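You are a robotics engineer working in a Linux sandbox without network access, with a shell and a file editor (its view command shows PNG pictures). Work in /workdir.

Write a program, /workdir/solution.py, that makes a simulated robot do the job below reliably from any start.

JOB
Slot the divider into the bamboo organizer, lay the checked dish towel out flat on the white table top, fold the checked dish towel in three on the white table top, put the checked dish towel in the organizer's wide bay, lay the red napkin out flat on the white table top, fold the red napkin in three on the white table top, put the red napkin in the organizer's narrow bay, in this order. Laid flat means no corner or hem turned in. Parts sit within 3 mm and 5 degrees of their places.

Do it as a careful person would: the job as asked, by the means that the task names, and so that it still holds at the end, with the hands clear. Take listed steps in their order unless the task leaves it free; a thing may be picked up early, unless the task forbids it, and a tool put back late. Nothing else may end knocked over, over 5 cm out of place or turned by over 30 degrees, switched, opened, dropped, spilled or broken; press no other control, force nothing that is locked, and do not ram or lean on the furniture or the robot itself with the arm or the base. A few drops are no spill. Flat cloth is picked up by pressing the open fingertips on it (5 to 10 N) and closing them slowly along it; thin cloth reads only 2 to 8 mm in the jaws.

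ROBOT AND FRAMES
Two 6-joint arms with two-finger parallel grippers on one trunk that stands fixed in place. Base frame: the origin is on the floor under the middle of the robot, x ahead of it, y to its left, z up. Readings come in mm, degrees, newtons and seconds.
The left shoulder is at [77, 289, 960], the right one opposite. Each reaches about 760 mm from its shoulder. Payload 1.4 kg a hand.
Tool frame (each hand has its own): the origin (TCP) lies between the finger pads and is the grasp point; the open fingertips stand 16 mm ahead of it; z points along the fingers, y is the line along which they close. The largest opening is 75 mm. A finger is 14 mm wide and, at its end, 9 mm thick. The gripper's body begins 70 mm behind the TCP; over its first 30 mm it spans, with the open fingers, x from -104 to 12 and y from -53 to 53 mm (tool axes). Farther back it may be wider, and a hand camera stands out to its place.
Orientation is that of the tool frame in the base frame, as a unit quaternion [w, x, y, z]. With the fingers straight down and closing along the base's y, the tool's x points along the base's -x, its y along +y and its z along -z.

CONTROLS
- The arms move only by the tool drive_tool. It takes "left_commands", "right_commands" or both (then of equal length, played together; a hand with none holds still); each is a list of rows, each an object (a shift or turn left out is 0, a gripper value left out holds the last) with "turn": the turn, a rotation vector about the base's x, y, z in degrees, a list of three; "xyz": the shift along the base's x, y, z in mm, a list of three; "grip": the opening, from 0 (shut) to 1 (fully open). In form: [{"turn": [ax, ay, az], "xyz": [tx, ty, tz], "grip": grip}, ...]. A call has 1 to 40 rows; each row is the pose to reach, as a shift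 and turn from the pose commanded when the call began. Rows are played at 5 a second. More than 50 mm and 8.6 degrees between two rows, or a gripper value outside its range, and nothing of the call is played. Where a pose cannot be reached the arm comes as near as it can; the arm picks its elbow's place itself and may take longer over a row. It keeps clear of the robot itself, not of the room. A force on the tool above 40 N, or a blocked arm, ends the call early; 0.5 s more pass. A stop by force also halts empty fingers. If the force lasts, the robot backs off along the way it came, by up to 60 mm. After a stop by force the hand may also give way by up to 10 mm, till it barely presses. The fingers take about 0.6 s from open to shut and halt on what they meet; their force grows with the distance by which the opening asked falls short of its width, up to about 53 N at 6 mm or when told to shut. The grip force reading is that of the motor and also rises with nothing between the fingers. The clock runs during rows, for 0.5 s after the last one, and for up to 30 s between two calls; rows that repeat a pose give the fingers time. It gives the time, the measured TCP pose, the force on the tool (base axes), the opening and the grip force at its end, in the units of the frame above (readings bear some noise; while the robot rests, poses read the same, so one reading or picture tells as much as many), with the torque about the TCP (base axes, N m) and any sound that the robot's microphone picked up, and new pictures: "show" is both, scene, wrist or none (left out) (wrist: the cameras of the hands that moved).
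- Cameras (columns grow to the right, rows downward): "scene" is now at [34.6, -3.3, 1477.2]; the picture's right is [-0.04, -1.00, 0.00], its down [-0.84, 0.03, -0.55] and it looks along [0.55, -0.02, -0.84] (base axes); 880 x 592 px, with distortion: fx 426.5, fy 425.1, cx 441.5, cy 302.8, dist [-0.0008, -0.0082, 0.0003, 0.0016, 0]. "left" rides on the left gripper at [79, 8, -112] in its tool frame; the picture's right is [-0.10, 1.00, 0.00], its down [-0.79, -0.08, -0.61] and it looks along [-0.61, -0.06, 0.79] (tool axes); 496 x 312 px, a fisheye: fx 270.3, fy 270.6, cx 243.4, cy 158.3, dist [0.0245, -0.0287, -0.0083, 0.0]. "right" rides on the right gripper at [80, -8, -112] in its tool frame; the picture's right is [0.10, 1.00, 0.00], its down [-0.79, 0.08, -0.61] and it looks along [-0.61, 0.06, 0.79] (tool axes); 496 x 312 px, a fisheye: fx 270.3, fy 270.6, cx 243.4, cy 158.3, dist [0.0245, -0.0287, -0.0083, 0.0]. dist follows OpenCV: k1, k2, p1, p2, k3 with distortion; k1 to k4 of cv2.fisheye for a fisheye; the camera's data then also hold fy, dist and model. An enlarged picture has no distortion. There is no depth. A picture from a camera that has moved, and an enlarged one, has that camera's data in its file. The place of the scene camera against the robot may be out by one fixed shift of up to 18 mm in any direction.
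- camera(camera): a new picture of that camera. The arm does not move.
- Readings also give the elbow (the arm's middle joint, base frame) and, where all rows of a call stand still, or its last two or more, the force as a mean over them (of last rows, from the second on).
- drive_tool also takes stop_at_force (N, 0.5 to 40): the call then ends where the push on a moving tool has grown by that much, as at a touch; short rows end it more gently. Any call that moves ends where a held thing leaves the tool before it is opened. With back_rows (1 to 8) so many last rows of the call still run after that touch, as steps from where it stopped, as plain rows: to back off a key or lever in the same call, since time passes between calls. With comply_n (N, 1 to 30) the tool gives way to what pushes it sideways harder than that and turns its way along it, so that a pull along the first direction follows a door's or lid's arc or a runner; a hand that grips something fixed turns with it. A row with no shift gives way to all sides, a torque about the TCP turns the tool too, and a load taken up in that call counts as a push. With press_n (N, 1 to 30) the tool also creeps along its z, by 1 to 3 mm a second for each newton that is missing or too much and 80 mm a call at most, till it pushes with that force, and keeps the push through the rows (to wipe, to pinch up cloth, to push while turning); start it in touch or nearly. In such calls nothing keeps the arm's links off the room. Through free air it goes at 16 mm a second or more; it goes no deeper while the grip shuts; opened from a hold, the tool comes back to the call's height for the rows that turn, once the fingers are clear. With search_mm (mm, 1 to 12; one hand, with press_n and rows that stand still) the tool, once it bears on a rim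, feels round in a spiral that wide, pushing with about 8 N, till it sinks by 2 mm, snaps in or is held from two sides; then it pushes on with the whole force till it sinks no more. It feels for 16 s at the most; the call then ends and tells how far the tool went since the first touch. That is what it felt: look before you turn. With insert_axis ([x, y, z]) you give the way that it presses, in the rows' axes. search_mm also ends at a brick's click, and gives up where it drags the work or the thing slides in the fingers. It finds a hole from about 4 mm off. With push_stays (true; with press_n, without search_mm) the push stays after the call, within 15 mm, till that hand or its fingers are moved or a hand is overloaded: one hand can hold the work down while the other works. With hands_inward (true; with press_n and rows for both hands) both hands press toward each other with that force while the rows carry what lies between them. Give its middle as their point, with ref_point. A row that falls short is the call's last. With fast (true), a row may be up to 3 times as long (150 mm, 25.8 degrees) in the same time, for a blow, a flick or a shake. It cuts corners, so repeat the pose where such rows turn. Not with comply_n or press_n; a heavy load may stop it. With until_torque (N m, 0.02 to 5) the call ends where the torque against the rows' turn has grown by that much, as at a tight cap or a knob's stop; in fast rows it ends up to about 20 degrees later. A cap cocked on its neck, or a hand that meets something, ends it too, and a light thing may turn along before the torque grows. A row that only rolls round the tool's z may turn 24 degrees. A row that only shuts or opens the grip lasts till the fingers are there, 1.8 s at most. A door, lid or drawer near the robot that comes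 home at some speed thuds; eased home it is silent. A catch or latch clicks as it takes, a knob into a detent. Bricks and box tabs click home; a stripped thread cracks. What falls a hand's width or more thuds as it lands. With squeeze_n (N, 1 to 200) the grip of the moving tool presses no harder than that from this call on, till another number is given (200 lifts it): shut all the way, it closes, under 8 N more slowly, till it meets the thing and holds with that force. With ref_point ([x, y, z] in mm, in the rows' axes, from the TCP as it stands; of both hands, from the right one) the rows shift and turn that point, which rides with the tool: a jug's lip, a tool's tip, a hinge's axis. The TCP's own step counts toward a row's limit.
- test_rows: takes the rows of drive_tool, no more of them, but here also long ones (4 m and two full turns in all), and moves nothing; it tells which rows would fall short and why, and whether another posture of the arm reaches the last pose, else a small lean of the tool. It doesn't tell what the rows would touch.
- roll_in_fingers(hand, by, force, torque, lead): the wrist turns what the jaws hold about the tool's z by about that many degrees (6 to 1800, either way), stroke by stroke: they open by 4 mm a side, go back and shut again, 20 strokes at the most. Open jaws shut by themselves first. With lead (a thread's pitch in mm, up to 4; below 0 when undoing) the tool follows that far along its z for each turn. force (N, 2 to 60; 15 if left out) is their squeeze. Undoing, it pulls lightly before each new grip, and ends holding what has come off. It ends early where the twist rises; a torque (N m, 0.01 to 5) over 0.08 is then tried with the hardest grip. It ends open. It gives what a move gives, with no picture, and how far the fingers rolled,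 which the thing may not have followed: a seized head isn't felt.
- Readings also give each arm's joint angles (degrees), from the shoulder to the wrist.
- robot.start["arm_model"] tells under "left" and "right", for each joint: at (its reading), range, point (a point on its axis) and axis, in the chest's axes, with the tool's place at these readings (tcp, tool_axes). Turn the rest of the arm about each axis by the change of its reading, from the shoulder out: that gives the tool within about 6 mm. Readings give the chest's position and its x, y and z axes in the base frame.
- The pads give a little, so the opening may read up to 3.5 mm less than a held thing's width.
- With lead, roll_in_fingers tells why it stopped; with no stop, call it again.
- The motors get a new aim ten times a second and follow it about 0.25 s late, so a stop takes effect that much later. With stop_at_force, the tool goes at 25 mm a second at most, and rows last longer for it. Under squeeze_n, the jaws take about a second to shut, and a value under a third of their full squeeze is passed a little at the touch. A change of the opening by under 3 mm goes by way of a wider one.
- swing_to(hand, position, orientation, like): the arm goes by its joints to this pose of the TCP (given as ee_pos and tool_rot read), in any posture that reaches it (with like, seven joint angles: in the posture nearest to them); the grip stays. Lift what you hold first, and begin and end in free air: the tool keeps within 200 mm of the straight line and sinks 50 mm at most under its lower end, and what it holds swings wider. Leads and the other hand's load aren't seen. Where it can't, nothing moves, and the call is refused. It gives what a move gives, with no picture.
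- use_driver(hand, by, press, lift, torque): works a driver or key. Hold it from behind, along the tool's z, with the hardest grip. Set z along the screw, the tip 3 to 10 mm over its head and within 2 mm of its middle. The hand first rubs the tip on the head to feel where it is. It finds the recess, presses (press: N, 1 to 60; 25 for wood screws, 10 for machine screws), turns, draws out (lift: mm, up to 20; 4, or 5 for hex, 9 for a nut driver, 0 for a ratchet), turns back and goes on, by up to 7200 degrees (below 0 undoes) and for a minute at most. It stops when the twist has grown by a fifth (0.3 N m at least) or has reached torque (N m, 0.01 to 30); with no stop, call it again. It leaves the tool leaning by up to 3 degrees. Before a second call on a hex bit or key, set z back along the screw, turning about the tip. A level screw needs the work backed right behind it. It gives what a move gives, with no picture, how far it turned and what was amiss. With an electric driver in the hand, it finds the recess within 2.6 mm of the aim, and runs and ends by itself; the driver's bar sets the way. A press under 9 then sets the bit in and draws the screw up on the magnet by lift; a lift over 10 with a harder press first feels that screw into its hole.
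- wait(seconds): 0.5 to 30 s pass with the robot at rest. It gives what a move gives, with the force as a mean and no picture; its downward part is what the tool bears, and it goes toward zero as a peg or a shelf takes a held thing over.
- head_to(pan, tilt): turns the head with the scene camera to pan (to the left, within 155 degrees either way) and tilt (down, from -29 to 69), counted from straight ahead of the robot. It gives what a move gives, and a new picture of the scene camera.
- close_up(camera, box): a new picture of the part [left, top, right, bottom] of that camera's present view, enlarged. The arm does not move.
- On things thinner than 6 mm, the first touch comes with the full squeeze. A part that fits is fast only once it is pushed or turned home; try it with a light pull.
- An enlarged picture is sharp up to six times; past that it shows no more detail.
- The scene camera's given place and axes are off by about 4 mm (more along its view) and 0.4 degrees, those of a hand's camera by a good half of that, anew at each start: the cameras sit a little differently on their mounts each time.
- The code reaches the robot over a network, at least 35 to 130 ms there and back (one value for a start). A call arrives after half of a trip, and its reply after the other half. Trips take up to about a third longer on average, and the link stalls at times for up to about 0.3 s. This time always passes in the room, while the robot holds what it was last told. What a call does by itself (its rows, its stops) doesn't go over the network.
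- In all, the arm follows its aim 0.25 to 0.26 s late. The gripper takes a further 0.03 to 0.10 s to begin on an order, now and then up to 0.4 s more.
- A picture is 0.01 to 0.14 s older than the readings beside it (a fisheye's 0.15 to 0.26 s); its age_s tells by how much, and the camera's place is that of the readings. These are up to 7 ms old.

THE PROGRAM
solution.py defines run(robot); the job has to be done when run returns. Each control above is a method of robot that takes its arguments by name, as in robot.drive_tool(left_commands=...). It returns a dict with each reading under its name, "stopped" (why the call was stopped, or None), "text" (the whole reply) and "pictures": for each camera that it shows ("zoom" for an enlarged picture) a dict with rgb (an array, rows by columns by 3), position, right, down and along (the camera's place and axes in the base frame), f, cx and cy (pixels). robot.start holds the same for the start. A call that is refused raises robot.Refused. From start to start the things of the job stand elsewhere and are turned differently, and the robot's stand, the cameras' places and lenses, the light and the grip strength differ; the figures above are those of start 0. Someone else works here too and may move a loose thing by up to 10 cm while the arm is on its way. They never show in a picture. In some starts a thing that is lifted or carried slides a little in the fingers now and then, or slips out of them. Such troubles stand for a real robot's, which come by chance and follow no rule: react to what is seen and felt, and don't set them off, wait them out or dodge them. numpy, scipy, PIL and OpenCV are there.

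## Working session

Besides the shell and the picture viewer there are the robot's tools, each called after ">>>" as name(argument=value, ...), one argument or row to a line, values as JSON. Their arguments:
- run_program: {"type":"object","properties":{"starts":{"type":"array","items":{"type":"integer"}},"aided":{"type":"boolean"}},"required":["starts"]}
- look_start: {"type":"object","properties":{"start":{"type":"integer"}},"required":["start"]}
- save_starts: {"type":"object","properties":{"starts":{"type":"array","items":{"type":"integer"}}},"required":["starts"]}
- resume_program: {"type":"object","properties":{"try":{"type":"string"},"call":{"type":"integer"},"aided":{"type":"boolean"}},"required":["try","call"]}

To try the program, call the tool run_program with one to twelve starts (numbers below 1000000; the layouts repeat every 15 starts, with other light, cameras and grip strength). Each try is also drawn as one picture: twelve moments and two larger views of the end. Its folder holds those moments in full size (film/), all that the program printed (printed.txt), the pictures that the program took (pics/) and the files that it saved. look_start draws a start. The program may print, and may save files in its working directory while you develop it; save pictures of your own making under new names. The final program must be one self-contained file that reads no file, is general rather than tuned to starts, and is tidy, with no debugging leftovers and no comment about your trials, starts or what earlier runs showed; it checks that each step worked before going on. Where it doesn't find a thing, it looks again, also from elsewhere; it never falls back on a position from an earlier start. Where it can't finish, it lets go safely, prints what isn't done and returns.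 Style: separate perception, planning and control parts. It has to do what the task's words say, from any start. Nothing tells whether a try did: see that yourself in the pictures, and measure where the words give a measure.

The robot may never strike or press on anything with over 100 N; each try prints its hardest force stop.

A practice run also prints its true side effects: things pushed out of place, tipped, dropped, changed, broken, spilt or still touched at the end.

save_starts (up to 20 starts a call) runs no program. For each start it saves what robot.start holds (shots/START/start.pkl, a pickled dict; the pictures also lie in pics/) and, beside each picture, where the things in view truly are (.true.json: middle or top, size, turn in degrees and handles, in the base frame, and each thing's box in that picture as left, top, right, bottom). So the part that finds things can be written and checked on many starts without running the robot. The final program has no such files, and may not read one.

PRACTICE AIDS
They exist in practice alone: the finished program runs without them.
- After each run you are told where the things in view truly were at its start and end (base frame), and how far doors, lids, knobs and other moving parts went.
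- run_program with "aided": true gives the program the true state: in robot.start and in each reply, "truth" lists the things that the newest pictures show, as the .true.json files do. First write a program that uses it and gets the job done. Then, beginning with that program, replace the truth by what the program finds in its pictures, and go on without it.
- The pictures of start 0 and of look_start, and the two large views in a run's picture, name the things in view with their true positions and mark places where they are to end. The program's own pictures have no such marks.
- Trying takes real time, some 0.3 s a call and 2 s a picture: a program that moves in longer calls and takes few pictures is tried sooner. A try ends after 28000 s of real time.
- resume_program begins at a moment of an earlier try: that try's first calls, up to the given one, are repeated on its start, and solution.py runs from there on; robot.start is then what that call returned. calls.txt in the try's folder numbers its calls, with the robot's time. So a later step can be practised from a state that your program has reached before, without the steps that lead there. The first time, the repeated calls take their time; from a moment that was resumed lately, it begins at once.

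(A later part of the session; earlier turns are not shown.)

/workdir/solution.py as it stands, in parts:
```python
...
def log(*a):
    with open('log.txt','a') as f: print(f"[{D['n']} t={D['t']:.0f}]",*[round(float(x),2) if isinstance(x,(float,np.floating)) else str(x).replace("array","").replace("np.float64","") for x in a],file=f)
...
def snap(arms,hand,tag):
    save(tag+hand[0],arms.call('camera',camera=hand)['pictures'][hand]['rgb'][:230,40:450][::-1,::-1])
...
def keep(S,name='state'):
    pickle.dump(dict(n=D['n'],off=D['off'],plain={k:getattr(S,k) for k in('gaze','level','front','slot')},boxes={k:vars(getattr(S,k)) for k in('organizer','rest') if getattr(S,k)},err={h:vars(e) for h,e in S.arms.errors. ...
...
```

```bash
cd /workdir; cat > dev/fin.sh <<'E'
#!/bin/bash
# final build: the sources without the dev lines
cd /workdir; cat src/[a-z]_*.py | grep -v '# dev$' > solution.py; python3 -m py_compile solution.py && (python3 -m pyflakes solution.py 2>/dev/null; grep -n 'log(\|D\[\|snap(\|keep(\|truth' solution.py; wc -l solution.py; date)
E
chmod +x dev/fin.sh; dev/fin.sh; cat src/b_see.py; df -h /workdir | tail -1; du -sh runs
```

```text
323:        logs = np.log(self.rgb + 4)
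1235:            high = all(pose.tip[2] > PARKED[hand].tip[2] - 100 for hand, pose in poses.items())
1236:            return ({hand: ways[hand] + [PARKED[hand]] for hand in hands}
1239:        away = [hand for hand in SIDE if norm(self.pose(hand).tip - PARKED[hand].tip) > 40]
1803 solution.py
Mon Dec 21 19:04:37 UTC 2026


# ---------------------------------------------------------------------------------------------
# The things of the job
# ---------------------------------------------------------------------------------------------

ORGANIZER_SIZE = np.array([314.0, 298.0, 45.0])
ORGANIZER_WALL, ORGANIZER_FLOOR, SLOT_OFFSET = 7.0, 5.0, 23.0
RIM = ORGANIZER_SIZE[2] - ORGANIZER_FLOOR
DIVIDER_SIZE = np.array([298.0, 8.0, 52.0])
REST_SIZE = np.array([140.0, 44.0, 22.0])
REST_FLOOR = 6.0
TABLE_HEIGHT, TABLE_FACE = 740.0, 18.5


@dataclass(frozen=True)
class Cloth:
    name: str
    length: float
    width: float
    checked: bool
    wide_bay: bool


TOWEL = Cloth("checked dish towel", 382.0, 262.0, True, True)
NAPKIN = Cloth("red napkin", 243.0, 243.0, False, False)


@dataclass
class Box:
    centre: np.ndarray
    rot: np.ndarray
    size: np.ndarray

    SIGNS = np.array([[i, j, k] for i in (-1, 1) for j in (-1, 1) for k in (-1, 1)])
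    EDGES = np.array([(a, b) for a, b in combinations(range(8), 2) if a ^ b in (1, 2, 4)])

    @classmethod
    def standing(cls, xy, foot, yaw, size):
        return cls(at_height(xy, foot + size[2] / 2), turn(UP, yaw), size)

    @property
    def yaw(self):
        return bearing(self.rot[:, 0])

    @property
    def foot(self):
        return self.centre[2] - self.size[2] / 2

    def point(self, local):
        return self.centre + np.asarray(local, float) @ self.rot.T

    def moved(self, shift, pitch=0.0, yaw=0.0):
        """The box shifted along its own axes and turned about them."""
        return Box(self.point(shift), self.rot @ turn([0, 1, 0], pitch) @ turn(UP, yaw), self.size)

    def offset(self, other):
        """Where another box's middle lies along this box's axes."""
        return (other.centre - self.centre) @ self.rot

    def corners(self):
        return self.point(self.SIGNS * self.size / 2)

    def distance(self, points):
        return norm(np.maximum(np.abs((points - self.centre) @ self.rot) - self.size / 2, 0))

    def outside(self, origin, rays):
        """The angle (radians) by which each ray from the origin passes outside the box's silhouette."""
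        corners = unit(self.corners() - origin)
        planes = unit(np.cross(corners[self.EDGES[:, 0]], corners[self.EDGES[:, 1]]))
        sides = planes @ corners.T
        planes = np.vstack([planes[sides.max(1) < 1e-7], -planes[sides.min(1) > -1e-7]])
        return (rays @ planes.T).max(1)


# ---------------------------------------------------------------------------------------------
# Perception
# ---------------------------------------------------------------------------------------------

class Picture:
    """A camera's picture with its optics, and its colours measured against the white table."""

    def __init__(self, data):
        self.origin = np.array(data["position"], float)
        self.axes = np.array([data["right"], data["down"], data["along"]], float)
        self.focal = data["f"]
        self.matrix = np.array([[data["f"], 0, data["cx"]], [0, data.get("fy", data["f"]), data["cy"]], [0, 0, 1.0]])
        self.distortion = np.array(data.get("dist", np.zeros(5)), float)
        self.lens = cv2.fisheye if data.get("model") == "fisheye" else cv2
        self.rgb = cv2.GaussianBlur(np.asarray(data["rgb"], np.float32), (0, 0), 0.8)
        logs = np.log(self.rgb + 4)
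        blue = logs[..., 2][self.rgb.max(2) < 250]
        low, high = np.percentile(blue, [85, 97])
        logs -= np.median(logs[(logs[..., 2] >= low) & (logs[..., 2] <= high)], axis=0)
        self.warm, self.red, self.light = logs[..., 0] - logs[..., 2], logs[..., 0] - logs[..., 1], logs.mean(2)

    def remount(self, read, true, slip):
        """Put a hand's camera where it is with the hand at `true` rather than at `read`, and slipped on its mount."""
        change = true.rot @ read.rot.T
        self.origin = true.tip + change @ (self.origin - read.tip) + true.rot @ slip
        self.axes = self.axes @ change.T
        return self

    def project(self, points):
        local = ((np.reshape(points, (-1, 3)) - self.origin) @ self.axes.T)
        local[:, 2] = np.maximum(local[:, 2], 1e-3)
        pixels = self.lens.projectPoints(local[:, None], np.zeros(3), np.zeros(3), self.matrix, self.distortion)[0]
        return pixels.reshape(np.shape(points)[:-1] + (2,))

    def rays(self, pixels):
        flat = self.lens.undistortPoints(np.array(pixels, float).reshape(-1, 1, 2), self.matrix, self.distortion)[:, 0]
        return unit(np.c_[flat, np.ones(len(flat))] @ self.axes)

    @staticmethod
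    def sample(layer, pixels):
        return ndimage.map_coordinates(layer, [pixels[..., 1], pixels[..., 0]], order=1, cval=np.nan)

    def wood(self):
        return (self.warm > 0.45) & (self.red < 0.62 * self.warm) & (self.light > -1.9)


class TopView:
    """A picture redrawn as seen from above on a level plane: rows run along x, columns along y."""

    def __init__(self, picture, low, high, level, step=1.0):
        self.low, self.step = np.floor(np.asarray(low, float)[:2]), step
        xs, ys = (np.arange(self.low[i], high[i], step) for i in (0, 1))
        self.points = np.dstack(np.meshgrid(xs, ys, indexing="ij") + (np.full((len(xs), len(ys)), level),))
        pixels = picture.project(self.points)
        layers = [picture.sample(layer, pixels) for layer in (picture.warm, picture.red, picture.light)]
        self.seen = np.isfinite(layers[0])
        self.warm, self.red, self.light = (np.nan_to_num(layer).astype(np.float32) for layer in layers)
        self.wood = (self.warm > 0.45) & (self.red < 0.62 * self.warm) & (self.light > -1.9)

    def disc(self, radius):
        size = 2 * int(round(radius / self.step)) + 1
        return cv2.getStructuringElement(cv2.MORPH_ELLIPSE, (size, size))

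    def morph(self, mask, operation, radius):
        pad = int(radius / self.step) + 2
        done = cv2.morphologyEx(np.pad(mask, pad).astype(np.uint8), operation, self.disc(radius))
        return done[pad:-pad, pad:-pad] > 0

    def outlines(self, mask, least_area):
        """Counter-clockwise outlines of the mask's patches, the largest first."""
        found = cv2.findContours(mask.astype(np.uint8), cv2.RETR_EXTERNAL, cv2.CHAIN_APPROX_NONE)[0]
        lines = [self.low + self.step * contour[:, 0, ::-1] for contour in found]
        lines = [line if area(line) > 0 else line[::-1] for line in lines if abs(area(line)) >= least_area]
        return sorted(lines, key=area, reverse=True)

    def dye(self, cloth):
        """From 0 to 1, how strongly each cell shows the cloth's colour."""
        return np.clip(-self.warm / 0.6 if cloth.checked else (self.red - 0.55 * np.clip(self.warm, 0, 0.9)) / 0.5, 0, 1)

    def cloth_mask(self, cloth):
        dye = self.dye(cloth)
        if not cloth.checked:
            return self.morph(self.morph(dye > 0.5, cv2.MORPH_CLOSE, 4 + self.step), cv2.MORPH_OPEN, 1)
        blue = self.morph((dye > 0.75) & (self.light < -0.5), cv2.MORPH_OPEN, 1)
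        hem_line = cv2.morphologyEx(self.light + self.warm, cv2.MORPH_BLACKHAT, self.disc(2)) > 0.2
        hem_line &= ~self.morph(self.morph(self.warm > 0.35, cv2.MORPH_OPEN, 2), cv2.MORPH_DILATE, 9)
        tinged = (hem_line | ((dye > 0.22) & (self.light < -0.2))) & self.morph(blue, cv2.MORPH_DILATE, 23)
        return self.morph(self.morph(tinged, cv2.MORPH_CLOSE, 13), cv2.MORPH_OPEN, 1)


def area(line):
    return 0.5 * np.sum(line[:, 0] * np.roll(line[:, 1], -1) - line[:, 1] * np.roll(line[:, 0], -1))


def least_rectangle(points):
    """Centre, side lengths (the longer first) and bearing of the longer side."""
    centre, sides, angle = cv2.minAreaRect(np.asarray(points, np.float32))
    return np.array(centre), np.sort(sides)[::-1], wrap(angle + (0 if sides[0] >= sides[1] else 90), 180)


def robust_fit(misses, guess, spread, scales, firm=lambda values: [], start=None):
    """The values near `guess` that make most of `misses(values)` and all of `firm(values)` small."""
    guess = np.asarray(guess, float)
    values = guess if start is None else start
    for scale in scales:
        def cost(trial):
            miss = misses(trial) / scale
            return np.r_[0.5 * np.sign(miss) * np.sqrt(np.log1p(miss ** 2)), (trial - guess) / spread, firm(trial)]
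        values = optimize.least_squares(cost, values, x_scale=spread, xtol=1e-4, ftol=1e-4, max_nfev=30).x
    return values


def wood_patches(view, eye, least_radius, apart_from=None):
    """Centre, sides and bearing of each wooden patch that lies wholly in the view, the largest first."""
    wood = ndimage.binary_fill_holes(view.wood)
    if apart_from:
        wood &= apart_from.outside(eye, unit(view.points.reshape(-1, 3) - eye)).reshape(wood.shape) > 0.006
    lines = view.outlines(view.morph(wood, cv2.MORPH_OPEN, least_radius), 3000)
    patches = [least_rectangle(line) for line in lines if line[:, 1].max() < view.points[0, -1, 1] - view.step]
    return [(centre - 0.03 * (centre - eye[:2]), sides, yaw) for centre, sides, yaw in patches]


def wood_edge_rays(picture):
    """Rays through the edges where wood stands against the white table."""
    wood = picture.wood()
    found = cv2.findContours(wood.astype(np.uint8), cv2.RETR_LIST, cv2.CHAIN_APPROX_NONE)[0]
    cells = np.vstack([np.zeros((1, 2), int)] + [contour[::3, 0] for contour in found if len(contour) > 30])
    slope = np.gradient(cv2.GaussianBlur(wood.astype(np.float32), (0, 0), 2.5))
    outward = -unit(np.c_[slope[1][cells[:, 1], cells[:, 0]], slope[0][cells[:, 1], cells[:, 0]]])
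    steps = np.linspace(-4, 4, 17)
    across = cells[:, None] + outward[:, None] * steps[:, None]
    blue, warm, light = (picture.sample(layer, across) for layer in (picture.rgb[..., 2], picture.warm, picture.light))
    clear = np.isfinite(blue).all(1) & (np.abs(warm[:, -1]) < 0.3) & (light[:, -1] > -1.0) & (blue[:, -1] > 1.5 * blue[:, 0])
    clear[0] = False
    rise = np.clip(np.diff(blue[clear]), 0, None) ** 3
    offset = rise @ (steps[1:] + steps[:-1]) / 2 / rise.sum(1)
    return picture.rays(cells[clear] + outward[clear] * offset[:, None]) if clear.any() else np.zeros((0, 3))


def shade_edge_rays(picture, box):
    """Rays through the edges within wood that run like the box's silhouette, with the lighter side inward."""
    down, right = (ndimage.gaussian_filter(picture.light, 1.2, order=order) for order in ((1, 0), (0, 1)))
    edges = cv2.Canny(*((1000 * slope).astype(np.int16) for slope in (right, down)), 7, 12, L2gradient=True)
    rows, columns = np.nonzero((edges > 0) & ndimage.binary_erosion(picture.wood(), iterations=3))
    cells, lighter = np.c_[columns, rows][::3], unit(np.c_[right[rows, columns], down[rows, columns]])[::3]
    if not len(cells):
        return np.zeros((0, 3))
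    rays = picture.rays(cells)
    inward = box.outside(picture.origin, rays) - box.outside(picture.origin, picture.rays(cells + lighter))
    return rays[inward * picture.focal > 0.75]


def fit_boxes(picture, boxes_for, guess, spread, gate, against_wood=False):
    """Fit boxes to the wood's outline; gives the values and the length of outline (mm) that agrees.

    Only edges within `gate` mm of the first guess's silhouette count.
    """
    rays = wood_edge_rays(picture)
    if against_wood:
        rays = np.vstack([rays, shade_edge_rays(picture, boxes_for(guess)[0])])
    distance = norm(boxes_for(guess)[0].centre - picture.origin)

    def misses(values):
        return distance * np.min([box.outside(picture.origin, rays) for box in boxes_for(values)], axis=0)

    rays = rays[np.abs(misses(guess)) < gate]
    if len(rays) < 20:
        return np.asarray(guess, float), 0.0
    values = robust_fit(misses, guess, np.asarray(spread, float), (gate / 3, 2.0, 0.7))
    return values, np.sum(np.abs(misses(values)) < 1.5) * 3 * distance / picture.focal


def front_edge(view):
    """The x of the table's front edge, which the camera sees with the board's face below it."""
    profile = np.median(view.light[:, np.abs(view.points[0, :, 1]) < 300], axis=1)
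    last_dark = np.nonzero(profile[:int(200 / view.step)] < -0.45)[0]
    if not len(last_dark):
        raise Setback("the table's front edge is not in view")
    return view.points[last_dark[-1], 0, 0] + TABLE_FACE


def slot_side(picture, organizer):
    """1 or -1: to which side of the organizer's middle the slot's ribs stand on its far wall."""
    def ribbing(side):
        across, height = np.meshgrid(side * SLOT_OFFSET + np.arange(-16.0, 16.0), np.arange(-8.0, 16.0, 2))
        wall = np.full(across.shape, ORGANIZER_SIZE[0] / 2 - ORGANIZER_WALL - 5)
        light = picture.sample(picture.light, picture.project(organizer.point(np.dstack([wall, across, height]))))
        return np.nanmean(np.abs(np.diff(np.nanmean(light, axis=0))))
    return max((1, -1), key=ribbing)


def divider_in_rest(values, level):
    """The divider and its rest for their place, their yaw and how far the rest is off the divider's middle."""
    x, y, yaw, slid = values
    return [Box.standing([x, y], level + REST_FLOOR, yaw, DIVIDER_SIZE),
            Box.standing([x, y] + heading(yaw) * slid, level, yaw, REST_SIZE)]


def fit_divider(picture, guess, gate):
    """The upright divider near a guess, also against wood; gives its box and the length of outline that agrees."""
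    def boxes_for(values):
        return [guess.moved(values[:3], *values[3:])]

    values, agreeing = fit_boxes(picture, boxes_for, np.zeros(5), [8, 1.0, 0.2, 0.1, 0.4], gate, against_wood=True)
    return boxes_for(values)[0], agreeing


def camera_slip(picture, pose):
    """How far (tool axes) a hand's camera sits from its given place, judged by where it sees the shut fingertips."""
    steps = np.arange(-12.0, 12.01, 0.25)

    def brightening(start, way):
        points = pose.tip + (np.array(start, float) + steps[:, None] * way) @ pose.rot.T
        return np.gradient(ndimage.gaussian_filter1d(picture.sample(picture.light, picture.project(points)), 2))

    slopes = [brightening([7, 0, back], [0, 1, 0]) for back in (-6, -9, -12)]
    aside = np.median([steps[np.argmin(slope)] + steps[np.argmax(slope)] for slope in slopes]) / 2
    slip = -np.array([0, aside, steps[np.argmax(brightening([7, aside, 0], UP))]])
    sight = unit((pose.tip - picture.origin) @ pose.rot)
    return slip - (slip @ sight) * sight


def fit_arm_errors(errors, views, touches, organizer):
    """Set an arm's error model from (read pose, picture) views of the organizer and read poses on the table."""
    sights = []
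    for pose, picture in views:
        rays = wood_edge_rays(picture)
        near = np.abs(organizer.outside(picture.origin, rays)) < 0.2
        sights.append((pose, errors.effects(pose), (picture.origin - pose.tip) @ pose.rot, rays[near] @ pose.rot))

    def misses(values):
        angles = []
        for pose, effects, origin, rays in sights:
            true = displaced(pose, effects @ values)
            angles.append(organizer.outside(true.tip + true.rot @ origin, rays @ true.rot.T))
        return np.degrees(np.concatenate(angles))

    def agreement(values, scale):
        return np.sum(np.exp(-(misses(values) / scale) ** 2))

    heights = [(pose.tip[2] - organizer.foot, errors.effects(pose)[2]) for pose in touches]
    twists = [np.r_[0, 0, 0, wrist, np.zeros(6)] for wrist in product(np.arange(-7.5, 8.0, 2.5), repeat=3)]
    starts = [errors.values] + ([] if touches else sorted(twists, key=lambda values: -agreement(values, 1.5))[:4])
    fits = [robust_fit(misses, np.zeros(len(errors.SPREAD)), errors.SPREAD, (1.5, 0.6, 0.3),
                       lambda trial: [3 * (height + effect @ trial) for height, effect in heights], start)
            for start in starts]
    values = max(fits, key=lambda fit: agreement(fit, 0.4))
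    if agreement(values, 0.4) < 250:
        raise Setback(f"the {errors.hand} hand's camera does not see enough of the organizer")
    errors.values = values


@dataclass
class Corner:
    point: np.ndarray
    outward: np.ndarray
    flaw: float


def resampled(line):
    """A closed outline, lightly smoothed, with a point every mm."""
    line = ndimage.gaussian_filter1d(line.astype(float), 1.0, axis=0, mode="wrap")
    run = np.r_[0, np.cumsum(norm(np.roll(line, -1, 0) - line))]
    marks = np.arange(0, run[-1], 1.0)
    return np.c_[tuple(np.interp(marks, run, np.r_[line[:, i], line[0, i]]) for i in (0, 1))]


def find_corners(line, reach=30):
    """Places where two straight stretches of the outline meet at about a right angle."""
    before, after = unit(np.roll(line, 20, 0) - line), unit(np.roll(line, -20, 0) - line)
    convex = after[:, 0] * before[:, 1] - after[:, 1] * before[:, 0] > 0
    bend = np.where(convex, 180 - np.degrees(np.arccos(np.clip(np.sum(before * after, 1), -1, 1))), 0)
    corners = []
    for i in np.nonzero((bend > 45) & (bend == ndimage.maximum_filter1d(bend, 31, mode="wrap")))[0]:
        middles, edges, wobble = [], [], 0.0
        for way in (-1, 1):
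            stretch = line[(i + way * np.arange(5, reach)) % len(line)]
            middles.append(stretch.mean(0))
            along = np.linalg.svd(stretch - middles[-1], full_matrices=False)[2][0]
            edges.append(along * np.sign(along @ (stretch[-1] - stretch[0])))
            wobble += np.std((stretch - middles[-1]) @ leftward(along))
        angle = np.degrees(np.arccos(np.clip(edges[0] @ edges[1], -1, 1)))
        if not 40 < angle < 135:
            continue
        point = middles[0] + edges[0] * np.linalg.solve(np.c_[edges[0], -edges[1]], middles[1] - middles[0])[0]
        blunt = norm(line - point).min()
        flaw = abs(angle - 90) / 12 + wobble / 1.2 + max(blunt - 2, 0) / 2.5
        corners.append(Corner(point if blunt < 5 else line[i], -unit(edges[0] + edges[1]), flaw))
    return corners


@dataclass
class Sheet:
    """A rectangle on the table: `depth` long away from the robot (`ahead`), `span` long to the left (`across`)."""
    centre: np.ndarray
    yaw: float
    depth: float
    span: float

    SIGNS = ((-1, -1), (1, -1), (1, 1), (-1, 1))

    @classmethod
    def along(cls, line):
        """The rectangle that an outline follows for the most part."""
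        centre, _, yaw = least_rectangle(line)
        yaw = wrap(yaw, 90)
        for _ in range(3):
            axes = np.array([heading(yaw), heading(yaw + 90)])
            local = (line - centre) @ axes.T
            half = np.percentile(np.abs(local), 90, axis=0)
            offsets, slopes, weights = np.zeros((2, 2)), [], []
            for axis, (end, sign) in product((0, 1), enumerate((-1, 1))):
                side = local[(sign * local[:, axis] > 0) & (np.abs(local[:, 1 - axis]) < 0.75 * half[1 - axis])]
                slope, offsets[axis, end] = np.polyfit(side[:, 1 - axis], side[:, axis], 1) if len(side) > 9 else (0, 0)
                slopes.append(slope if axis else -slope)
                weights.append(half[1 - axis] ** 2)
            centre = centre + offsets.mean(1) @ axes
            yaw += np.degrees(np.average(slopes, weights=weights))
        return cls(centre, yaw, *(offsets[:, 1] - offsets[:, 0]))

    @property
    def ahead(self):
        return heading(self.yaw)

    @property
    def across(self):
        return heading(self.yaw + 90)

    def point(self, ahead, across):
        return self.centre + ahead * self.ahead + across * self.across

    def corners(self):
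        return np.array([self.point(ahead * self.depth / 2, across * self.span / 2) for ahead, across in self.SIGNS])

    def beyond(self, points):
        """How far each point lies outside the rectangle; negative inside."""
        local = (points - self.centre) @ np.c_[self.ahead, self.across]
        return (np.abs(local) - [self.depth / 2, self.span / 2]).max(-1)


def signed_depth(line, point):
    """How far inside a closed line a point lies; negative outside."""
    return cv2.pointPolygonTest(np.asarray(line, np.float32), tuple(map(float, point[:2])), True)


class Sighting:
    """A cloth as the scene camera sees it."""

    def __init__(self, cloth, view, line):
        self.cloth, self.view = cloth, view
        self.line = resampled(line)
        self.cover = area(self.line) / (cloth.length * cloth.width)
        self.middle = self.line.mean(0)
        self.sheet = Sheet.along(self.line)
        self.corners = find_corners(self.line)

    def depth(self, point):
        return signed_depth(self.line, point)

    def inset(self, point, inward, depth):
        """The place on the line through `point` that lies this deep inside the outline."""
        places = point + np.arange(-25.0, 45.0)[:, None] * inward
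        return next((place for place in places if self.depth(place) >= depth), point + depth * inward)

    def corner_toward(self, way):
        """The corner that best stands for the cloth's own corner in this direction; else the outline's tip there."""
        tip = self.line[np.argmax(self.line @ way)]
        choice = [corner for corner in self.corners if corner.outward @ way > 0.35] + [Corner(tip, way, 5.0)]
        return max(choice, key=lambda corner: corner.point @ way + 40 * corner.outward @ way - 25 * corner.flaw)

    def turned(self):
        """By how much a fairly spread cloth is turned from lying with its long hems across."""
        sheet = self.sheet
        lengthwise = self.cloth.length > self.cloth.width and sheet.depth > sheet.span + 40
        return (sheet.yaw - lengthwise * np.copysign(90, sheet.yaw)) * (self.cover > 0.5)

    def own_corners(self):
        """The cloth's four corners, in the sheet's order; None where one is missing or blunt."""
        sharp = [corner.point for corner in self.corners if corner.flaw < 3.5]
        found = [min(sharp, key=lambda point: norm(point - place), default=np.zeros(2)) for place in self.sheet.corners()]
        return np.array(found) if norm(found - self.sheet.corners()).max() < 25 else None

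    def slack(self):
        """By how many mm the cloth falls short of lying flat: a hump, a pleat or a turned hem shortens it."""
        corners = self.own_corners()
        if corners is None:
            return np.inf
        sizes = np.array([self.cloth.width, self.cloth.length])
        short = np.r_[np.tile(sizes, 2) - norm(np.roll(corners, -1, 0) - corners), sizes - [self.sheet.depth, self.sheet.span]]
        return max(short.max(), max(abs(signed_depth(corners, point)) for point in self.line[::3]) - 2)

    def fold_error(self):
        """By how many mm the outline differs from that of the cloth folded in three."""
        strip = Sheet(self.sheet.centre, self.sheet.yaw, self.cloth.width + 4, self.cloth.length / 3 + 2)
        return max(abs(self.sheet.span - strip.span), abs(self.sheet.depth - strip.depth), strip.beyond(self.line).max())


def misplacement(sighting, bay):
    """The shift that takes a strip off the walls of its bay, which the camera sees over the near one; None if it lies well."""
    local = (sighting.line - bay.centre) @ np.c_[bay.ahead, bay.across]
    (near, right), (far, left) = np.percentile(local, [2, 98], axis=0)
    half, shift = sighting.cloth.width / 2, np.zeros(2)
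    if far > bay.depth / 2 + 4 and near > 26 - bay.depth / 2:
        shift[0] = 20 - bay.depth / 2 - near
    elif near < 20 - bay.depth / 2 and far < 2 * half - bay.depth / 2 - 6:
        shift[0] = half - far
    if left > bay.span / 2 + 4 or right < -bay.span / 2 - 16:
        shift[1] = -(left + right) / 2
    log('in bay', near + bay.depth / 2, bay.depth / 2 - far, bay.span / 2 - left, right + bay.span / 2, shift)  # dev
    return shift[0] * bay.ahead + shift[1] * bay.across if shift.any() else None


def hidden_by_fingers(points, origin, pose, opening):
    """Which points the hand's own fingers hide from its camera."""
    eye, local = (origin - pose.tip) @ pose.rot, (points - pose.tip) @ pose.rot
    share = (eye[0] - 4) / np.maximum(eye[0] - local[..., 0], 1e-3)
    crossing = eye + (local - eye) * share[..., None]
    height, aside = -crossing[..., 2], np.abs(crossing[..., 1])
    return (height > 55) | ((height > -4) & (aside < opening / 2 + 9 + 0.6 * height))


def match_views(sighting, picture, pose, opening, level, reach=18):
    """By how much the hand's camera sees the cloth round the fingertips shifted, and how well it matches."""
    spot, half = pose.tip[:2], 60 if sighting.cloth.checked else 100
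    close = TopView(picture, np.floor(spot) - half, np.floor(spot) + half + 0.5, level)
    foreign = close.morph(close.wood | ((close.light < -1.1) & (close.dye(sighting.cloth) < 0.3)), cv2.MORPH_DILATE, 3)
    usable = close.seen & ~foreign & ~hidden_by_fingers(close.points, picture.origin, pose, opening)
    weight = (usable * np.exp(-norm(close.points[..., :2] - spot) ** 2 / (half ** 2 / 2))).astype(np.float32)
    weight /= max(weight.sum(), 1e-6)
    patch = cv2.GaussianBlur(close.dye(sighting.cloth), (0, 0), 1.5)
    patch -= np.sum(weight * patch)
    first = np.round(close.low - sighting.view.low).astype(int) - reach
    size = 2 * (half + reach) + 1
    known = cv2.warpAffine(cv2.GaussianBlur(sighting.view.dye(sighting.cloth), (0, 0), 1.5),
                           np.array([[1.0, 0, -first[1]], [0, 1.0, -first[0]]]), (size, size))
    mean, square, joint = (cv2.matchTemplate(a, b, cv2.TM_CCORR)
                             for a, b in ((known, weight), (known ** 2, weight), (known, weight * patch)))
    likeness = joint / np.sqrt((square - mean ** 2 + 1e-3) * (np.sum(weight * patch ** 2) + 1e-3))
    shifts = reach - np.dstack(np.mgrid[:2 * reach + 1, :2 * reach + 1])
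    best = np.unravel_index(np.argmax(likeness - 0.06 * (norm(shifts) / reach) ** 2), likeness.shape)
    return shifts[best].astype(float), float(likeness[best])
/dev/vda        252G  3.4G   78G   5% /
1.9G	runs
```

>>> run_program(
  starts=[3000,3001,3002,3003,3004,3005,3006,3007],
)

```text
start 3000: the program ran to its end; ended at 477 s after 345 calls; force stops 0; side effects: none; picture: runs/048_start3000/film.png
truly, at the start (base frame, mm): bamboo divider middle [633.0, 25.0, 772.0], turned -69.0 degrees; checked dish towel middle [470.0, 49.0, 759.0]; white table top top [635.0, -22.0, 740.0], turned 90.0 degrees; organizer's wide bay top [485.0, -261.0, 744.0], turned 0.0 degrees; red napkin middle [466.0, 353.0, 762.0]; organizer's narrow bay top [485.0, -407.0, 744.0], turned 0.0 degrees; bamboo organizer middle [485.0, -322.0, 762.0], turned 0.0 degrees; slotted rest middle [633.0, 25.0, 751.0], turned -69.0 degrees
truly, at the end (base frame, mm): bamboo divider middle [480.0, -345.0, 771.0], turned 180.0 degrees; checked dish towel middle [433.0, 59.0, 741.0]; white table top top [635.0, -22.0, 740.0], turned 90.0 degrees; organizer's wide bay top [481.0, -260.0, 744.0], turned 0.0 degrees; red napkin middle [466.0, 353.0, 762.0]; organizer's narrow bay top [480.0, -406.0, 744.0], turned 0.0 degrees; bamboo organizer middle [480.0, -322.0, 762.0], turned 0.0 degrees
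Stopped, as the arms find no way past each other. Not done: lay flat the checked dish towel, fold the checked dish towel, stow the checked dish towel, lay flat the red napkin, fold the red napkin, stow the red napkin.

start 3001: the program ran to its end; ended at 449 s after 275 calls; force stops 0; side effects: none; picture: runs/048_start3001/film.png
truly, at the start (base frame, mm): bamboo divider middle [677.0, 41.0, 772.0], turned -92.0 degrees; checked dish towel middle [470.0, 50.0, 759.0]; white table top top [635.0, -22.0, 740.0], turned 90.0 degrees; organizer's wide bay top [485.0, -260.0, 744.0], turned 0.0 degrees; red napkin middle [466.0, 354.0, 762.0]; organizer's narrow bay top [485.0, -406.0, 744.0], turned 0.0 degrees; bamboo organizer middle [485.0, -322.0, 762.0], turned 0.0 degrees; slotted rest middle [677.0, 41.0, 751.0], turned -92.0 degrees
truly, at the end (base frame, mm): bamboo divider middle [484.0, -345.0, 771.0], turned -180.0 degrees; checked dish towel middle [490.0, -260.0, 748.0]; white table top top [635.0, -22.0, 740.0], turned 90.0 degrees; organizer's wide bay top [484.0, -261.0, 744.0], turned 0.0 degrees; red napkin middle [500.0, -402.0, 748.0]; organizer's narrow bay top [485.0, -407.0, 744.0], turned 0.0 degrees; bamboo organizer middle [485.0, -322.0, 762.0], turned 0.0 degrees
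Done: the divider is in its slot, and both cloths lie folded in their bays.

start 3002: the program ran to its end; ended at 470 s after 311 calls; force stops 0; side effects: none; picture: runs/048_start3002/film.png
truly, at the start (base frame, mm): bamboo divider middle [674.0, 7.0, 772.0], turned -107.0 degrees; checked dish towel middle [470.0, 49.0, 759.0]; white table top top [635.0, -22.0, 740.0], turned 90.0 degrees; organizer's wide bay top [485.0, -261.0, 744.0], turned 0.0 degrees; red napkin middle [466.0, 353.0, 762.0]; organizer's narrow bay top [485.0, -407.0, 744.0], turned 0.0 degrees; bamboo organizer middle [485.0, -322.0, 762.0], turned 0.0 degrees; slotted rest middle [674.0, 7.0, 751.0], turned -107.0 degrees
truly, at the end (base frame, mm): bamboo divider middle [481.0, -345.0, 771.0], turned -180.0 degrees; checked dish towel middle [492.0, -257.0, 748.0]; white table top top [635.0, -22.0, 740.0], turned 90.0 degrees; organizer's wide bay top [481.0, -260.0, 744.0], turned 0.0 degrees; red napkin middle [490.0, -405.0, 747.0]; organizer's narrow bay top [480.0, -406.0, 744.0], turned 0.0 degrees; bamboo organizer middle [480.0, -322.0, 762.0], turned 0.0 degrees
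Done: the divider is in its slot, and both cloths lie folded in their bays.

start 3003: the program ran to its end; ended at 402 s after 259 calls; force stops 0; side effects: none; picture: runs/048_start3003/film.png
truly, at the start (base frame, mm): bamboo divider middle [653.0, 2.0, 772.0], turned -86.0 degrees; checked dish towel middle [470.0, 50.0, 759.0]; white table top top [635.0, -22.0, 740.0], turned 90.0 degrees; organizer's wide bay top [485.0, -260.0, 744.0], turned 0.0 degrees; red napkin middle [466.0, 354.0, 762.0]; organizer's narrow bay top [485.0, -406.0, 744.0], turned 0.0 degrees; bamboo organizer middle [485.0, -322.0, 762.0], turned 0.0 degrees; slotted rest middle [653.0, 2.0, 751.0], turned -86.0 degrees
truly, at the end (base frame, mm): bamboo divider middle [479.0, -344.0, 771.0], turned 180.0 degrees; checked dish towel middle [476.0, -254.0, 747.0]; white table top top [635.0, -22.0, 740.0], turned 90.0 degrees; organizer's wide bay top [480.0, -260.0, 744.0], turned 0.0 degrees; red napkin middle [489.0, -404.0, 747.0]; organizer's narrow bay top [480.0, -406.0, 744.0], turned 0.0 degrees; bamboo organizer middle [480.0, -321.0, 762.0], turned 0.0 degrees
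Done: the divider is in its slot, and both cloths lie folded in their bays.

start 3004: the program ran to its end; ended at 428 s after 262 calls; force stops 0; side effects: none; picture: runs/048_start3004/film.png
truly, at the start (base frame, mm): bamboo divider middle [625.0, 5.0, 772.0], turned -87.0 degrees; checked dish towel middle [470.0, 49.0, 759.0]; white table top top [635.0, -22.0, 740.0], turned 90.0 degrees; organizer's wide bay top [485.0, -261.0, 744.0], turned 0.0 degrees; red napkin middle [466.0, 353.0, 762.0]; organizer's narrow bay top [485.0, -407.0, 744.0], turned 0.0 degrees; bamboo organizer middle [485.0, -322.0, 762.0], turned 0.0 degrees; slotted rest middle [625.0, 5.0, 751.0], turned -87.0 degrees
truly, at the end (base frame, mm): bamboo divider middle [479.0, -344.0, 771.0], turned 180.0 degrees; checked dish towel middle [483.0, -257.0, 747.0]; white table top top [635.0, -22.0, 740.0], turned 90.0 degrees; organizer's wide bay top [480.0, -260.0, 744.0], turned 0.0 degrees; red napkin middle [498.0, -401.0, 748.0]; organizer's narrow bay top [480.0, -406.0, 744.0], turned 0.0 degrees; bamboo organizer middle [480.0, -322.0, 762.0], turned 0.0 degrees
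Done: the divider is in its slot, and both cloths lie folded in their bays.

start 3005: the program ran to its end; ended at 585 s after 391 calls; force stops 0; side effects: none; picture: runs/048_start3005/film.png
truly, at the start (base frame, mm): bamboo divider middle [650.0, 34.0, 772.0], turned -70.0 degrees; checked dish towel middle [470.0, 49.0, 759.0]; white table top top [635.0, -22.0, 740.0], turned 90.0 degrees; organizer's wide bay top [485.0, -261.0, 744.0], turned 0.0 degrees; red napkin middle [466.0, 353.0, 762.0]; organizer's narrow bay top [485.0, -407.0, 744.0], turned 0.0 degrees; bamboo organizer middle [485.0, -322.0, 762.0], turned 0.0 degrees; slotted rest middle [650.0, 34.0, 751.0], turned -70.0 degrees
truly, at the end (base frame, mm): bamboo divider middle [482.0, -345.0, 771.0], turned 180.0 degrees; checked dish towel middle [479.0, -252.0, 747.0]; white table top top [635.0, -22.0, 740.0], turned 90.0 degrees; organizer's wide bay top [483.0, -260.0, 744.0], turned 0.0 degrees; red napkin middle [441.0, 103.0, 741.0]; organizer's narrow bay top [482.0, -406.0, 744.0], turned 0.0 degrees; slotted rest middle [636.0, 29.0, 751.0], turned -70.0 degrees
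Stopped, as drive_tool was refused: row 1 steps farther than a row can; nothing moved. Not done: lay flat the red napkin, fold the red napkin, stow the red napkin.

start 3006: the program ran to its end; ended at 326 s after 231 calls; force stops 0; side effects: none; picture: runs/048_start3006/film.png
truly, at the start (base frame, mm): bamboo divider middle [610.0, 18.0, 772.0], turned -91.0 degrees; checked dish towel middle [470.0, 49.0, 759.0]; white table top top [635.0, -22.0, 740.0], turned 90.0 degrees; organizer's wide bay top [485.0, -261.0, 744.0], turned 0.0 degrees; red napkin middle [466.0, 353.0, 762.0]; organizer's narrow bay top [485.0, -407.0, 744.0], turned 0.0 degrees; bamboo organizer middle [485.0, -322.0, 762.0], turned 0.0 degrees; slotted rest middle [610.0, 18.0, 751.0], turned -91.0 degrees
truly, at the end (base frame, mm): bamboo divider middle [479.0, -344.0, 771.0], turned 180.0 degrees; checked dish towel middle [438.0, 59.0, 741.0]; white table top top [635.0, -22.0, 740.0], turned 90.0 degrees; organizer's wide bay top [480.0, -260.0, 744.0], turned 0.0 degrees; red napkin middle [466.0, 353.0, 762.0]; organizer's narrow bay top [479.0, -406.0, 744.0], turned 0.0 degrees; bamboo organizer middle [480.0, -322.0, 762.0], turned 0.0 degrees
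Stopped, as the arms find no way past each other. Not done: fold the checked dish towel, stow the checked dish towel, lay flat the red napkin, fold the red napkin, stow the red napkin.

start 3007: the program ran to its end; ended at 153 s after 129 calls; force stops 0; side effects: none; picture: runs/048_start3007/film.png
truly, at the start (base frame, mm): bamboo divider middle [704.0, -12.0, 772.0], turned -117.0 degrees; checked dish towel middle [470.0, 49.0, 759.0]; white table top top [635.0, -22.0, 740.0], turned 90.0 degrees; organizer's wide bay top [485.0, -261.0, 744.0], turned 0.0 degrees; red napkin middle [466.0, 353.0, 762.0]; organizer's narrow bay top [485.0, -407.0, 744.0], turned 0.0 degrees; bamboo organizer middle [485.0, -322.0, 762.0], turned 0.0 degrees
truly, at the end (base frame, mm): bamboo divider middle [483.0, -346.0, 790.0], turned -179.0 degrees; checked dish towel middle [470.0, 49.0, 759.0]; white table top top [635.0, -22.0, 740.0], turned 90.0 degrees; organizer's wide bay top [482.0, -262.0, 744.0], turned 0.0 degrees; red napkin middle [466.0, 353.0, 762.0]; organizer's narrow bay top [483.0, -408.0, 744.0], turned 0.0 degrees; bamboo organizer middle [483.0, -323.0, 762.0], turned 0.0 degrees
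Stopped, as the divider is not in view. Not done: slot the divider, lay flat the checked dish towel, fold the checked dish towel, stow the checked dish towel, lay flat the red napkin, fold the red napkin, stow the red napkin.
```

```bash
cd /workdir/runs; ls 048_start3000; for s in 3000 3006; do echo == $s; wc -l 048_start$s/calls.txt; done; sed -n '95,175p' 048_start3006/calls.txt | cut -c1-170
```

```text
calls.txt
film
film.png
pics
printed.txt
solution.py
== 3000
345 048_start3000/calls.txt
== 3006
231 048_start3006/calls.txt
95 136.0 s drive_tool
96 137.4 s drive_tool
97 138.6 s drive_tool
98 140.2 s drive_tool
99 143.2 s drive_tool
100 143.3 s camera
101 143.5 s close_up
102 143.7 s close_up
103 144.0 s close_up
104 144.2 s camera
105 144.4 s close_up
106 144.6 s close_up
107 144.8 s camera
108 144.9 s close_up
109 149.2 s drive_tool
110 150.7 s drive_tool
111 152.1 s drive_tool
112 153.4 s wait
113 153.5 s camera
114 153.7 s camera
115 154.9 s drive_tool
116 156.1 s drive_tool
117 157.5 s drive_tool
118 160.7 s drive_tool
119 161.9 s drive_tool
120 165.5 s drive_tool
121 165.6 s camera
122 165.8 s close_up
123 171.7 s drive_tool
124 173.1 s drive_tool
125 174.5 s drive_tool
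126 175.9 s wait
127 176.0 s camera
128 176.1 s camera
129 177.3 s drive_tool
130 178.6 s drive_tool
131 180.0 s drive_tool
132 181.4 s drive_tool
133 183.6 s drive_tool
134 184.8 s drive_tool
135 190.2 s drive_tool
136 190.3 s camera
137 190.5 s close_up
138 194.8 s drive_tool
139 196.2 s drive_tool
140 197.6 s drive_tool
141 199.0 s wait
142 199.1 s camera
143 199.2 s camera
144 200.5 s drive_tool
145 201.7 s drive_tool
146 203.1 s drive_tool
147 204.5 s drive_tool
148 210.9 s drive_tool
149 212.1 s drive_tool
150 216.0 s drive_tool
151 216.1 s camera
152 216.3 s close_up
153 220.7 s drive_tool
154 224.6 s drive_tool
155 224.7 s camera
156 224.9 s close_up
157 225.2 s close_up
158 225.3 s camera
159 225.5 s close_up
160 229.9 s drive_tool
161 233.8 s drive_tool
162 233.9 s camera
163 234.1 s close_up
164 234.4 s close_up
165 234.6 s camera
166 234.7 s close_up
167 239.2 s drive_tool
168 243.1 s drive_tool
169 243.2 s camera
170 243.4 s close_up
171 243.7 s close_up
172 243.9 s camera
173 244.1 s close_up
174 248.4 s drive_tool
175 252.4 s drive_tool
```

View /workdir/runs/048_start3006/film.png

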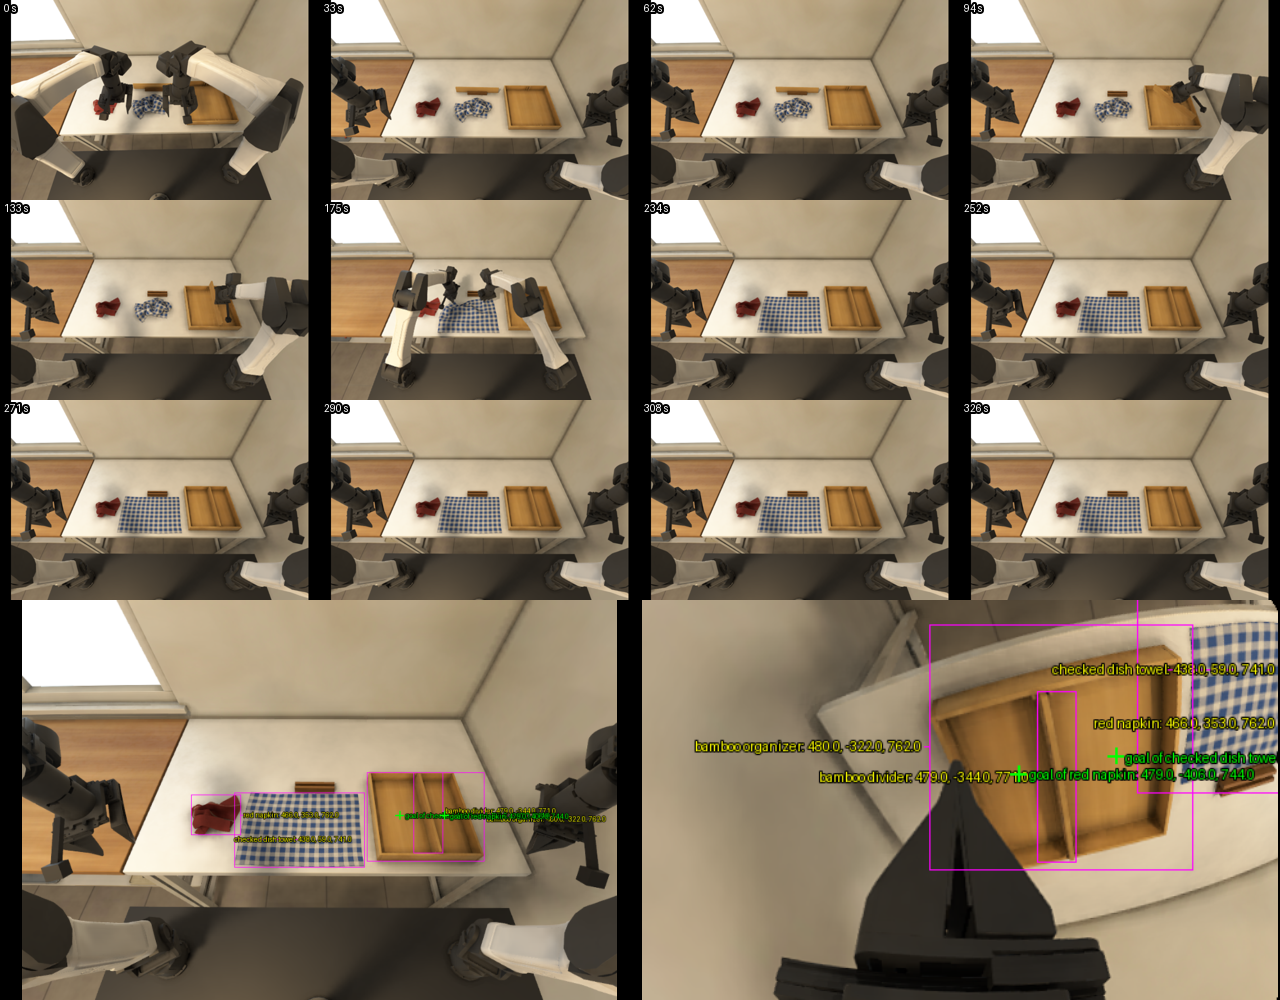

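```bash
cd /workdir; cat dev/off.py; echo ----; cat dev/t45.py; echo ----; cat dev/sh.py; echo; ls runs/048_start3006/pics | tr '\n' ' ' | cut -c1-1500
```

```text
import glob,json,os,pickle
from PIL import Image
src=''.join(open(f'/workdir/src/{n}').read() for n in sorted(os.listdir('/workdir/src')) if n[0] in 'abc' and n.endswith('.py')); exec(src)
np.set_printoptions(precision=1,suppress=True,linewidth=220)
def load(f):
    d=json.load(open(f.replace('.png','.json'))); d['rgb']=np.array(Image.open(f).convert('RGB')); return Picture(d)
def zoom_of(run,s,n):
    d=f'/workdir/runs/{run}_start{s}'; zs=[int(l.split()[0]) for l in open(d+'/calls.txt') if l.strip().endswith('close_up')]
    return load(sorted(glob.glob(d+'/pics/*zoom.png'))[zs.index(n)])
def level_of(run,s):
    for l in open(f'/workdir/runs/{run}_start{s}/log.txt'):
        if 'survey' in l: return 740+float(l.split('[')[2].split(']')[0].split()[2])
def looks(run,s,tag='lookc'):
    return [int(f.split('_')[-2]) for f in sorted(glob.glob(f'/workdir/runs/{run}_start{s}/d*{tag}.jpg'))]
def view_of(run,s,n,h=1):
    p=zoom_of(run,s,n); z=level_of(run,s)+h; r=p.rays([[0,0],[879,0],[0,586],[879,586]]); q=p.origin+r*((z-p.origin[2])/r[:,2])[:,None]
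    return p,TopView(p,q.min(0),q.max(0),z)
def top_rgb(pic,v):
    px=pic.project(v.points).astype(np.float32); return cv2.remap(pic.rgb,px[...,0],px[...,1],cv2.INTER_LINEAR).astype(np.uint8)
def sheet(ims,cols,w,h):
    S=Image.new('RGB',(cols*w,h*-(-len(ims)//cols)))
    for k,im in enumerate(ims):
        im=Image.fromarray(np.ascontiguousarray(im)); s=min(w/im.width,h/im.height); S.paste(im.resize((int(im.width*s),int(im.height*s)),Image.NEAREST if s>2 else Image.LANCZOS),(k%cols*w,k//cols*h))
    S.save('/workdir/dev/s.png')
----
exec(open('dev/off.py').read())
org=Box.standing([485,-322],740,0,ORGANIZER_SIZE); rest=Box.standing([680,0],740,90,REST_SIZE); obs=[org,rest]
for cloth in (TOWEL,NAPKIN):
    home=home_sheet(cloth,org,rest,295); print(home)
    c=home.corners(); line=np.vstack([np.linspace(c[i],c[(i+1)%4],100) for i in range(4)])
    s=Sighting(cloth,None,line); print(s.sheet,s.slack())
    print(plan_quarter_turn(s,home,740,obs) is not None)
    for m in (0,):
        w=plan_edge_hang(s,home,740,obs,295); print(m,w and {h:(w[h][0].tip,w[h][6].tip,w[h][-1].tip) for h in w})
    p=plan_crease_hold(s,740,obs); print({h:(q.spot,q.yaw,q.pitch) for h,q in p.items()})
    rise,over=fold_arc(s.sheet.span/3); w=carrying(p,s.sheet,rise+over,740)
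    for i in range(len(rise+over)):
        P={h:w[h][i] for h in w}; print(i,{h:(P[h].tip,round(np.degrees(np.arcsin(P[h].rot[2,1]))),round(joint_room(h,P[h]))) for h in P},round(arm_gap(P)))
----
import sys,glob,os,re
from PIL import Image, ImageDraw
# sh.py run regex cols cellw cellh [starts]  -> one row group per start
run,rx,cols,w,h=sys.argv[1],sys.argv[2],*map(int,sys.argv[3:6]); starts=sys.argv[6:]
dirs=[f'/workdir/runs/{run}_start{s}' for s in starts] or sorted(glob.glob(f'/workdir/runs/{run}_start*'),key=lambda d:int(d.split('start')[1]))
cells=[]
for d in dirs:
    fs=[f for f in sorted(glob.glob(d+'/d*.jpg')) if re.search(rx,os.path.basename(f))]
    a,b=(os.environ.get('R','0:999').split(':')); fs=fs[int(a):int(b) if b else None]
    cells+=fs+([None]*(-len(fs)%cols) if not os.environ.get('PACK') else [])
S=Image.new('RGB',(cols*w,h*((len(cells)+cols-1)//cols))); D=ImageDraw.Draw(S)
for k,f in enumerate(cells):
    if not f: continue
    im=Image.open(f); s=min(w/im.width,h/im.height); S.paste(im.resize((int(im.width*s),int(im.height*s)),Image.LANCZOS),(k%cols*w,k//cols*h))
    t=f.split('start')[1].split('/')[0]+' '+os.path.basename(f)[5:-4]; D.rectangle([k%cols*w,k//cols*h,k%cols*w+6*len(t),k//cols*h+11],fill=0); D.text((k%cols*w+1,k//cols*h),t,fill=(0,255,0))
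S.save('/workdir/dev/s.png'); print(S.size)

000_left.json 000_left.png 000_right.json 000_right.png 000_scene.json 000_scene.png 002_scene.json 002_scene.png 003_scene.json 003_scene.png 004_zoom.json 004_zoom.png 005_scene.json 005_scene.png 006_zoom.json 006_zoom.png 009_right.json 009_right.png 013_right.json 013_right.png 016_right.json 016_right.png 020_right.json 020_right.png 029_scene.json 029_scene.png 030_scene.json 030_scene.png 031_zoom.json 031_zoom.png 032_scene.json 032_scene.png 033_zoom.json 033_zoom.png 037_left.json 037_left.png 040_left.json 040_left.png 044_left.json 044_left.png 047_left.json 047_left.png 057_scene.json 057_scene.png 058_scene.json 058_scene.png 059_zoom.json 059_zoom.png 060_scene.json 060_scene.png 061_zoom.json 061_zoom.png 064_scene.json 064_scene.png 065_zoom.json 065_zoom.png 076_scene.json 076_scene.png 077_zoom.json 077_zoom.png 084_scene.json 084_scene.png 085_zoom.json 085_zoom.png 097_scene.json 097_scene.png 098_zoom.json 098_zoom.png 106_scene.json 106_scene.png 107_zoom.json 107_zoom.png 119_scene.json 119_scene.png 120_zoom.json 120_zoom.png 121_zoom.json 121_zoom.png 122_zoom.json 122_zoom.png 123_scene.json 123_scene.png 124_zoom.json 124_zoom.png 125_zoom.json 125_zoom.png 126_scene.json 126_scene.png 127_zoom.json 127_zoom.png 133_left.json 133_left.png 134_right.json 134_right.png 142_scene.json 142_scene.png 143_zoom.json 143_zoom.png 149_left.json 149_left.png 150_right.json 150_right.png 159_scene.json 159_scene.png 160_zoom.json 160_zoom.png 165_left.json 1
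```

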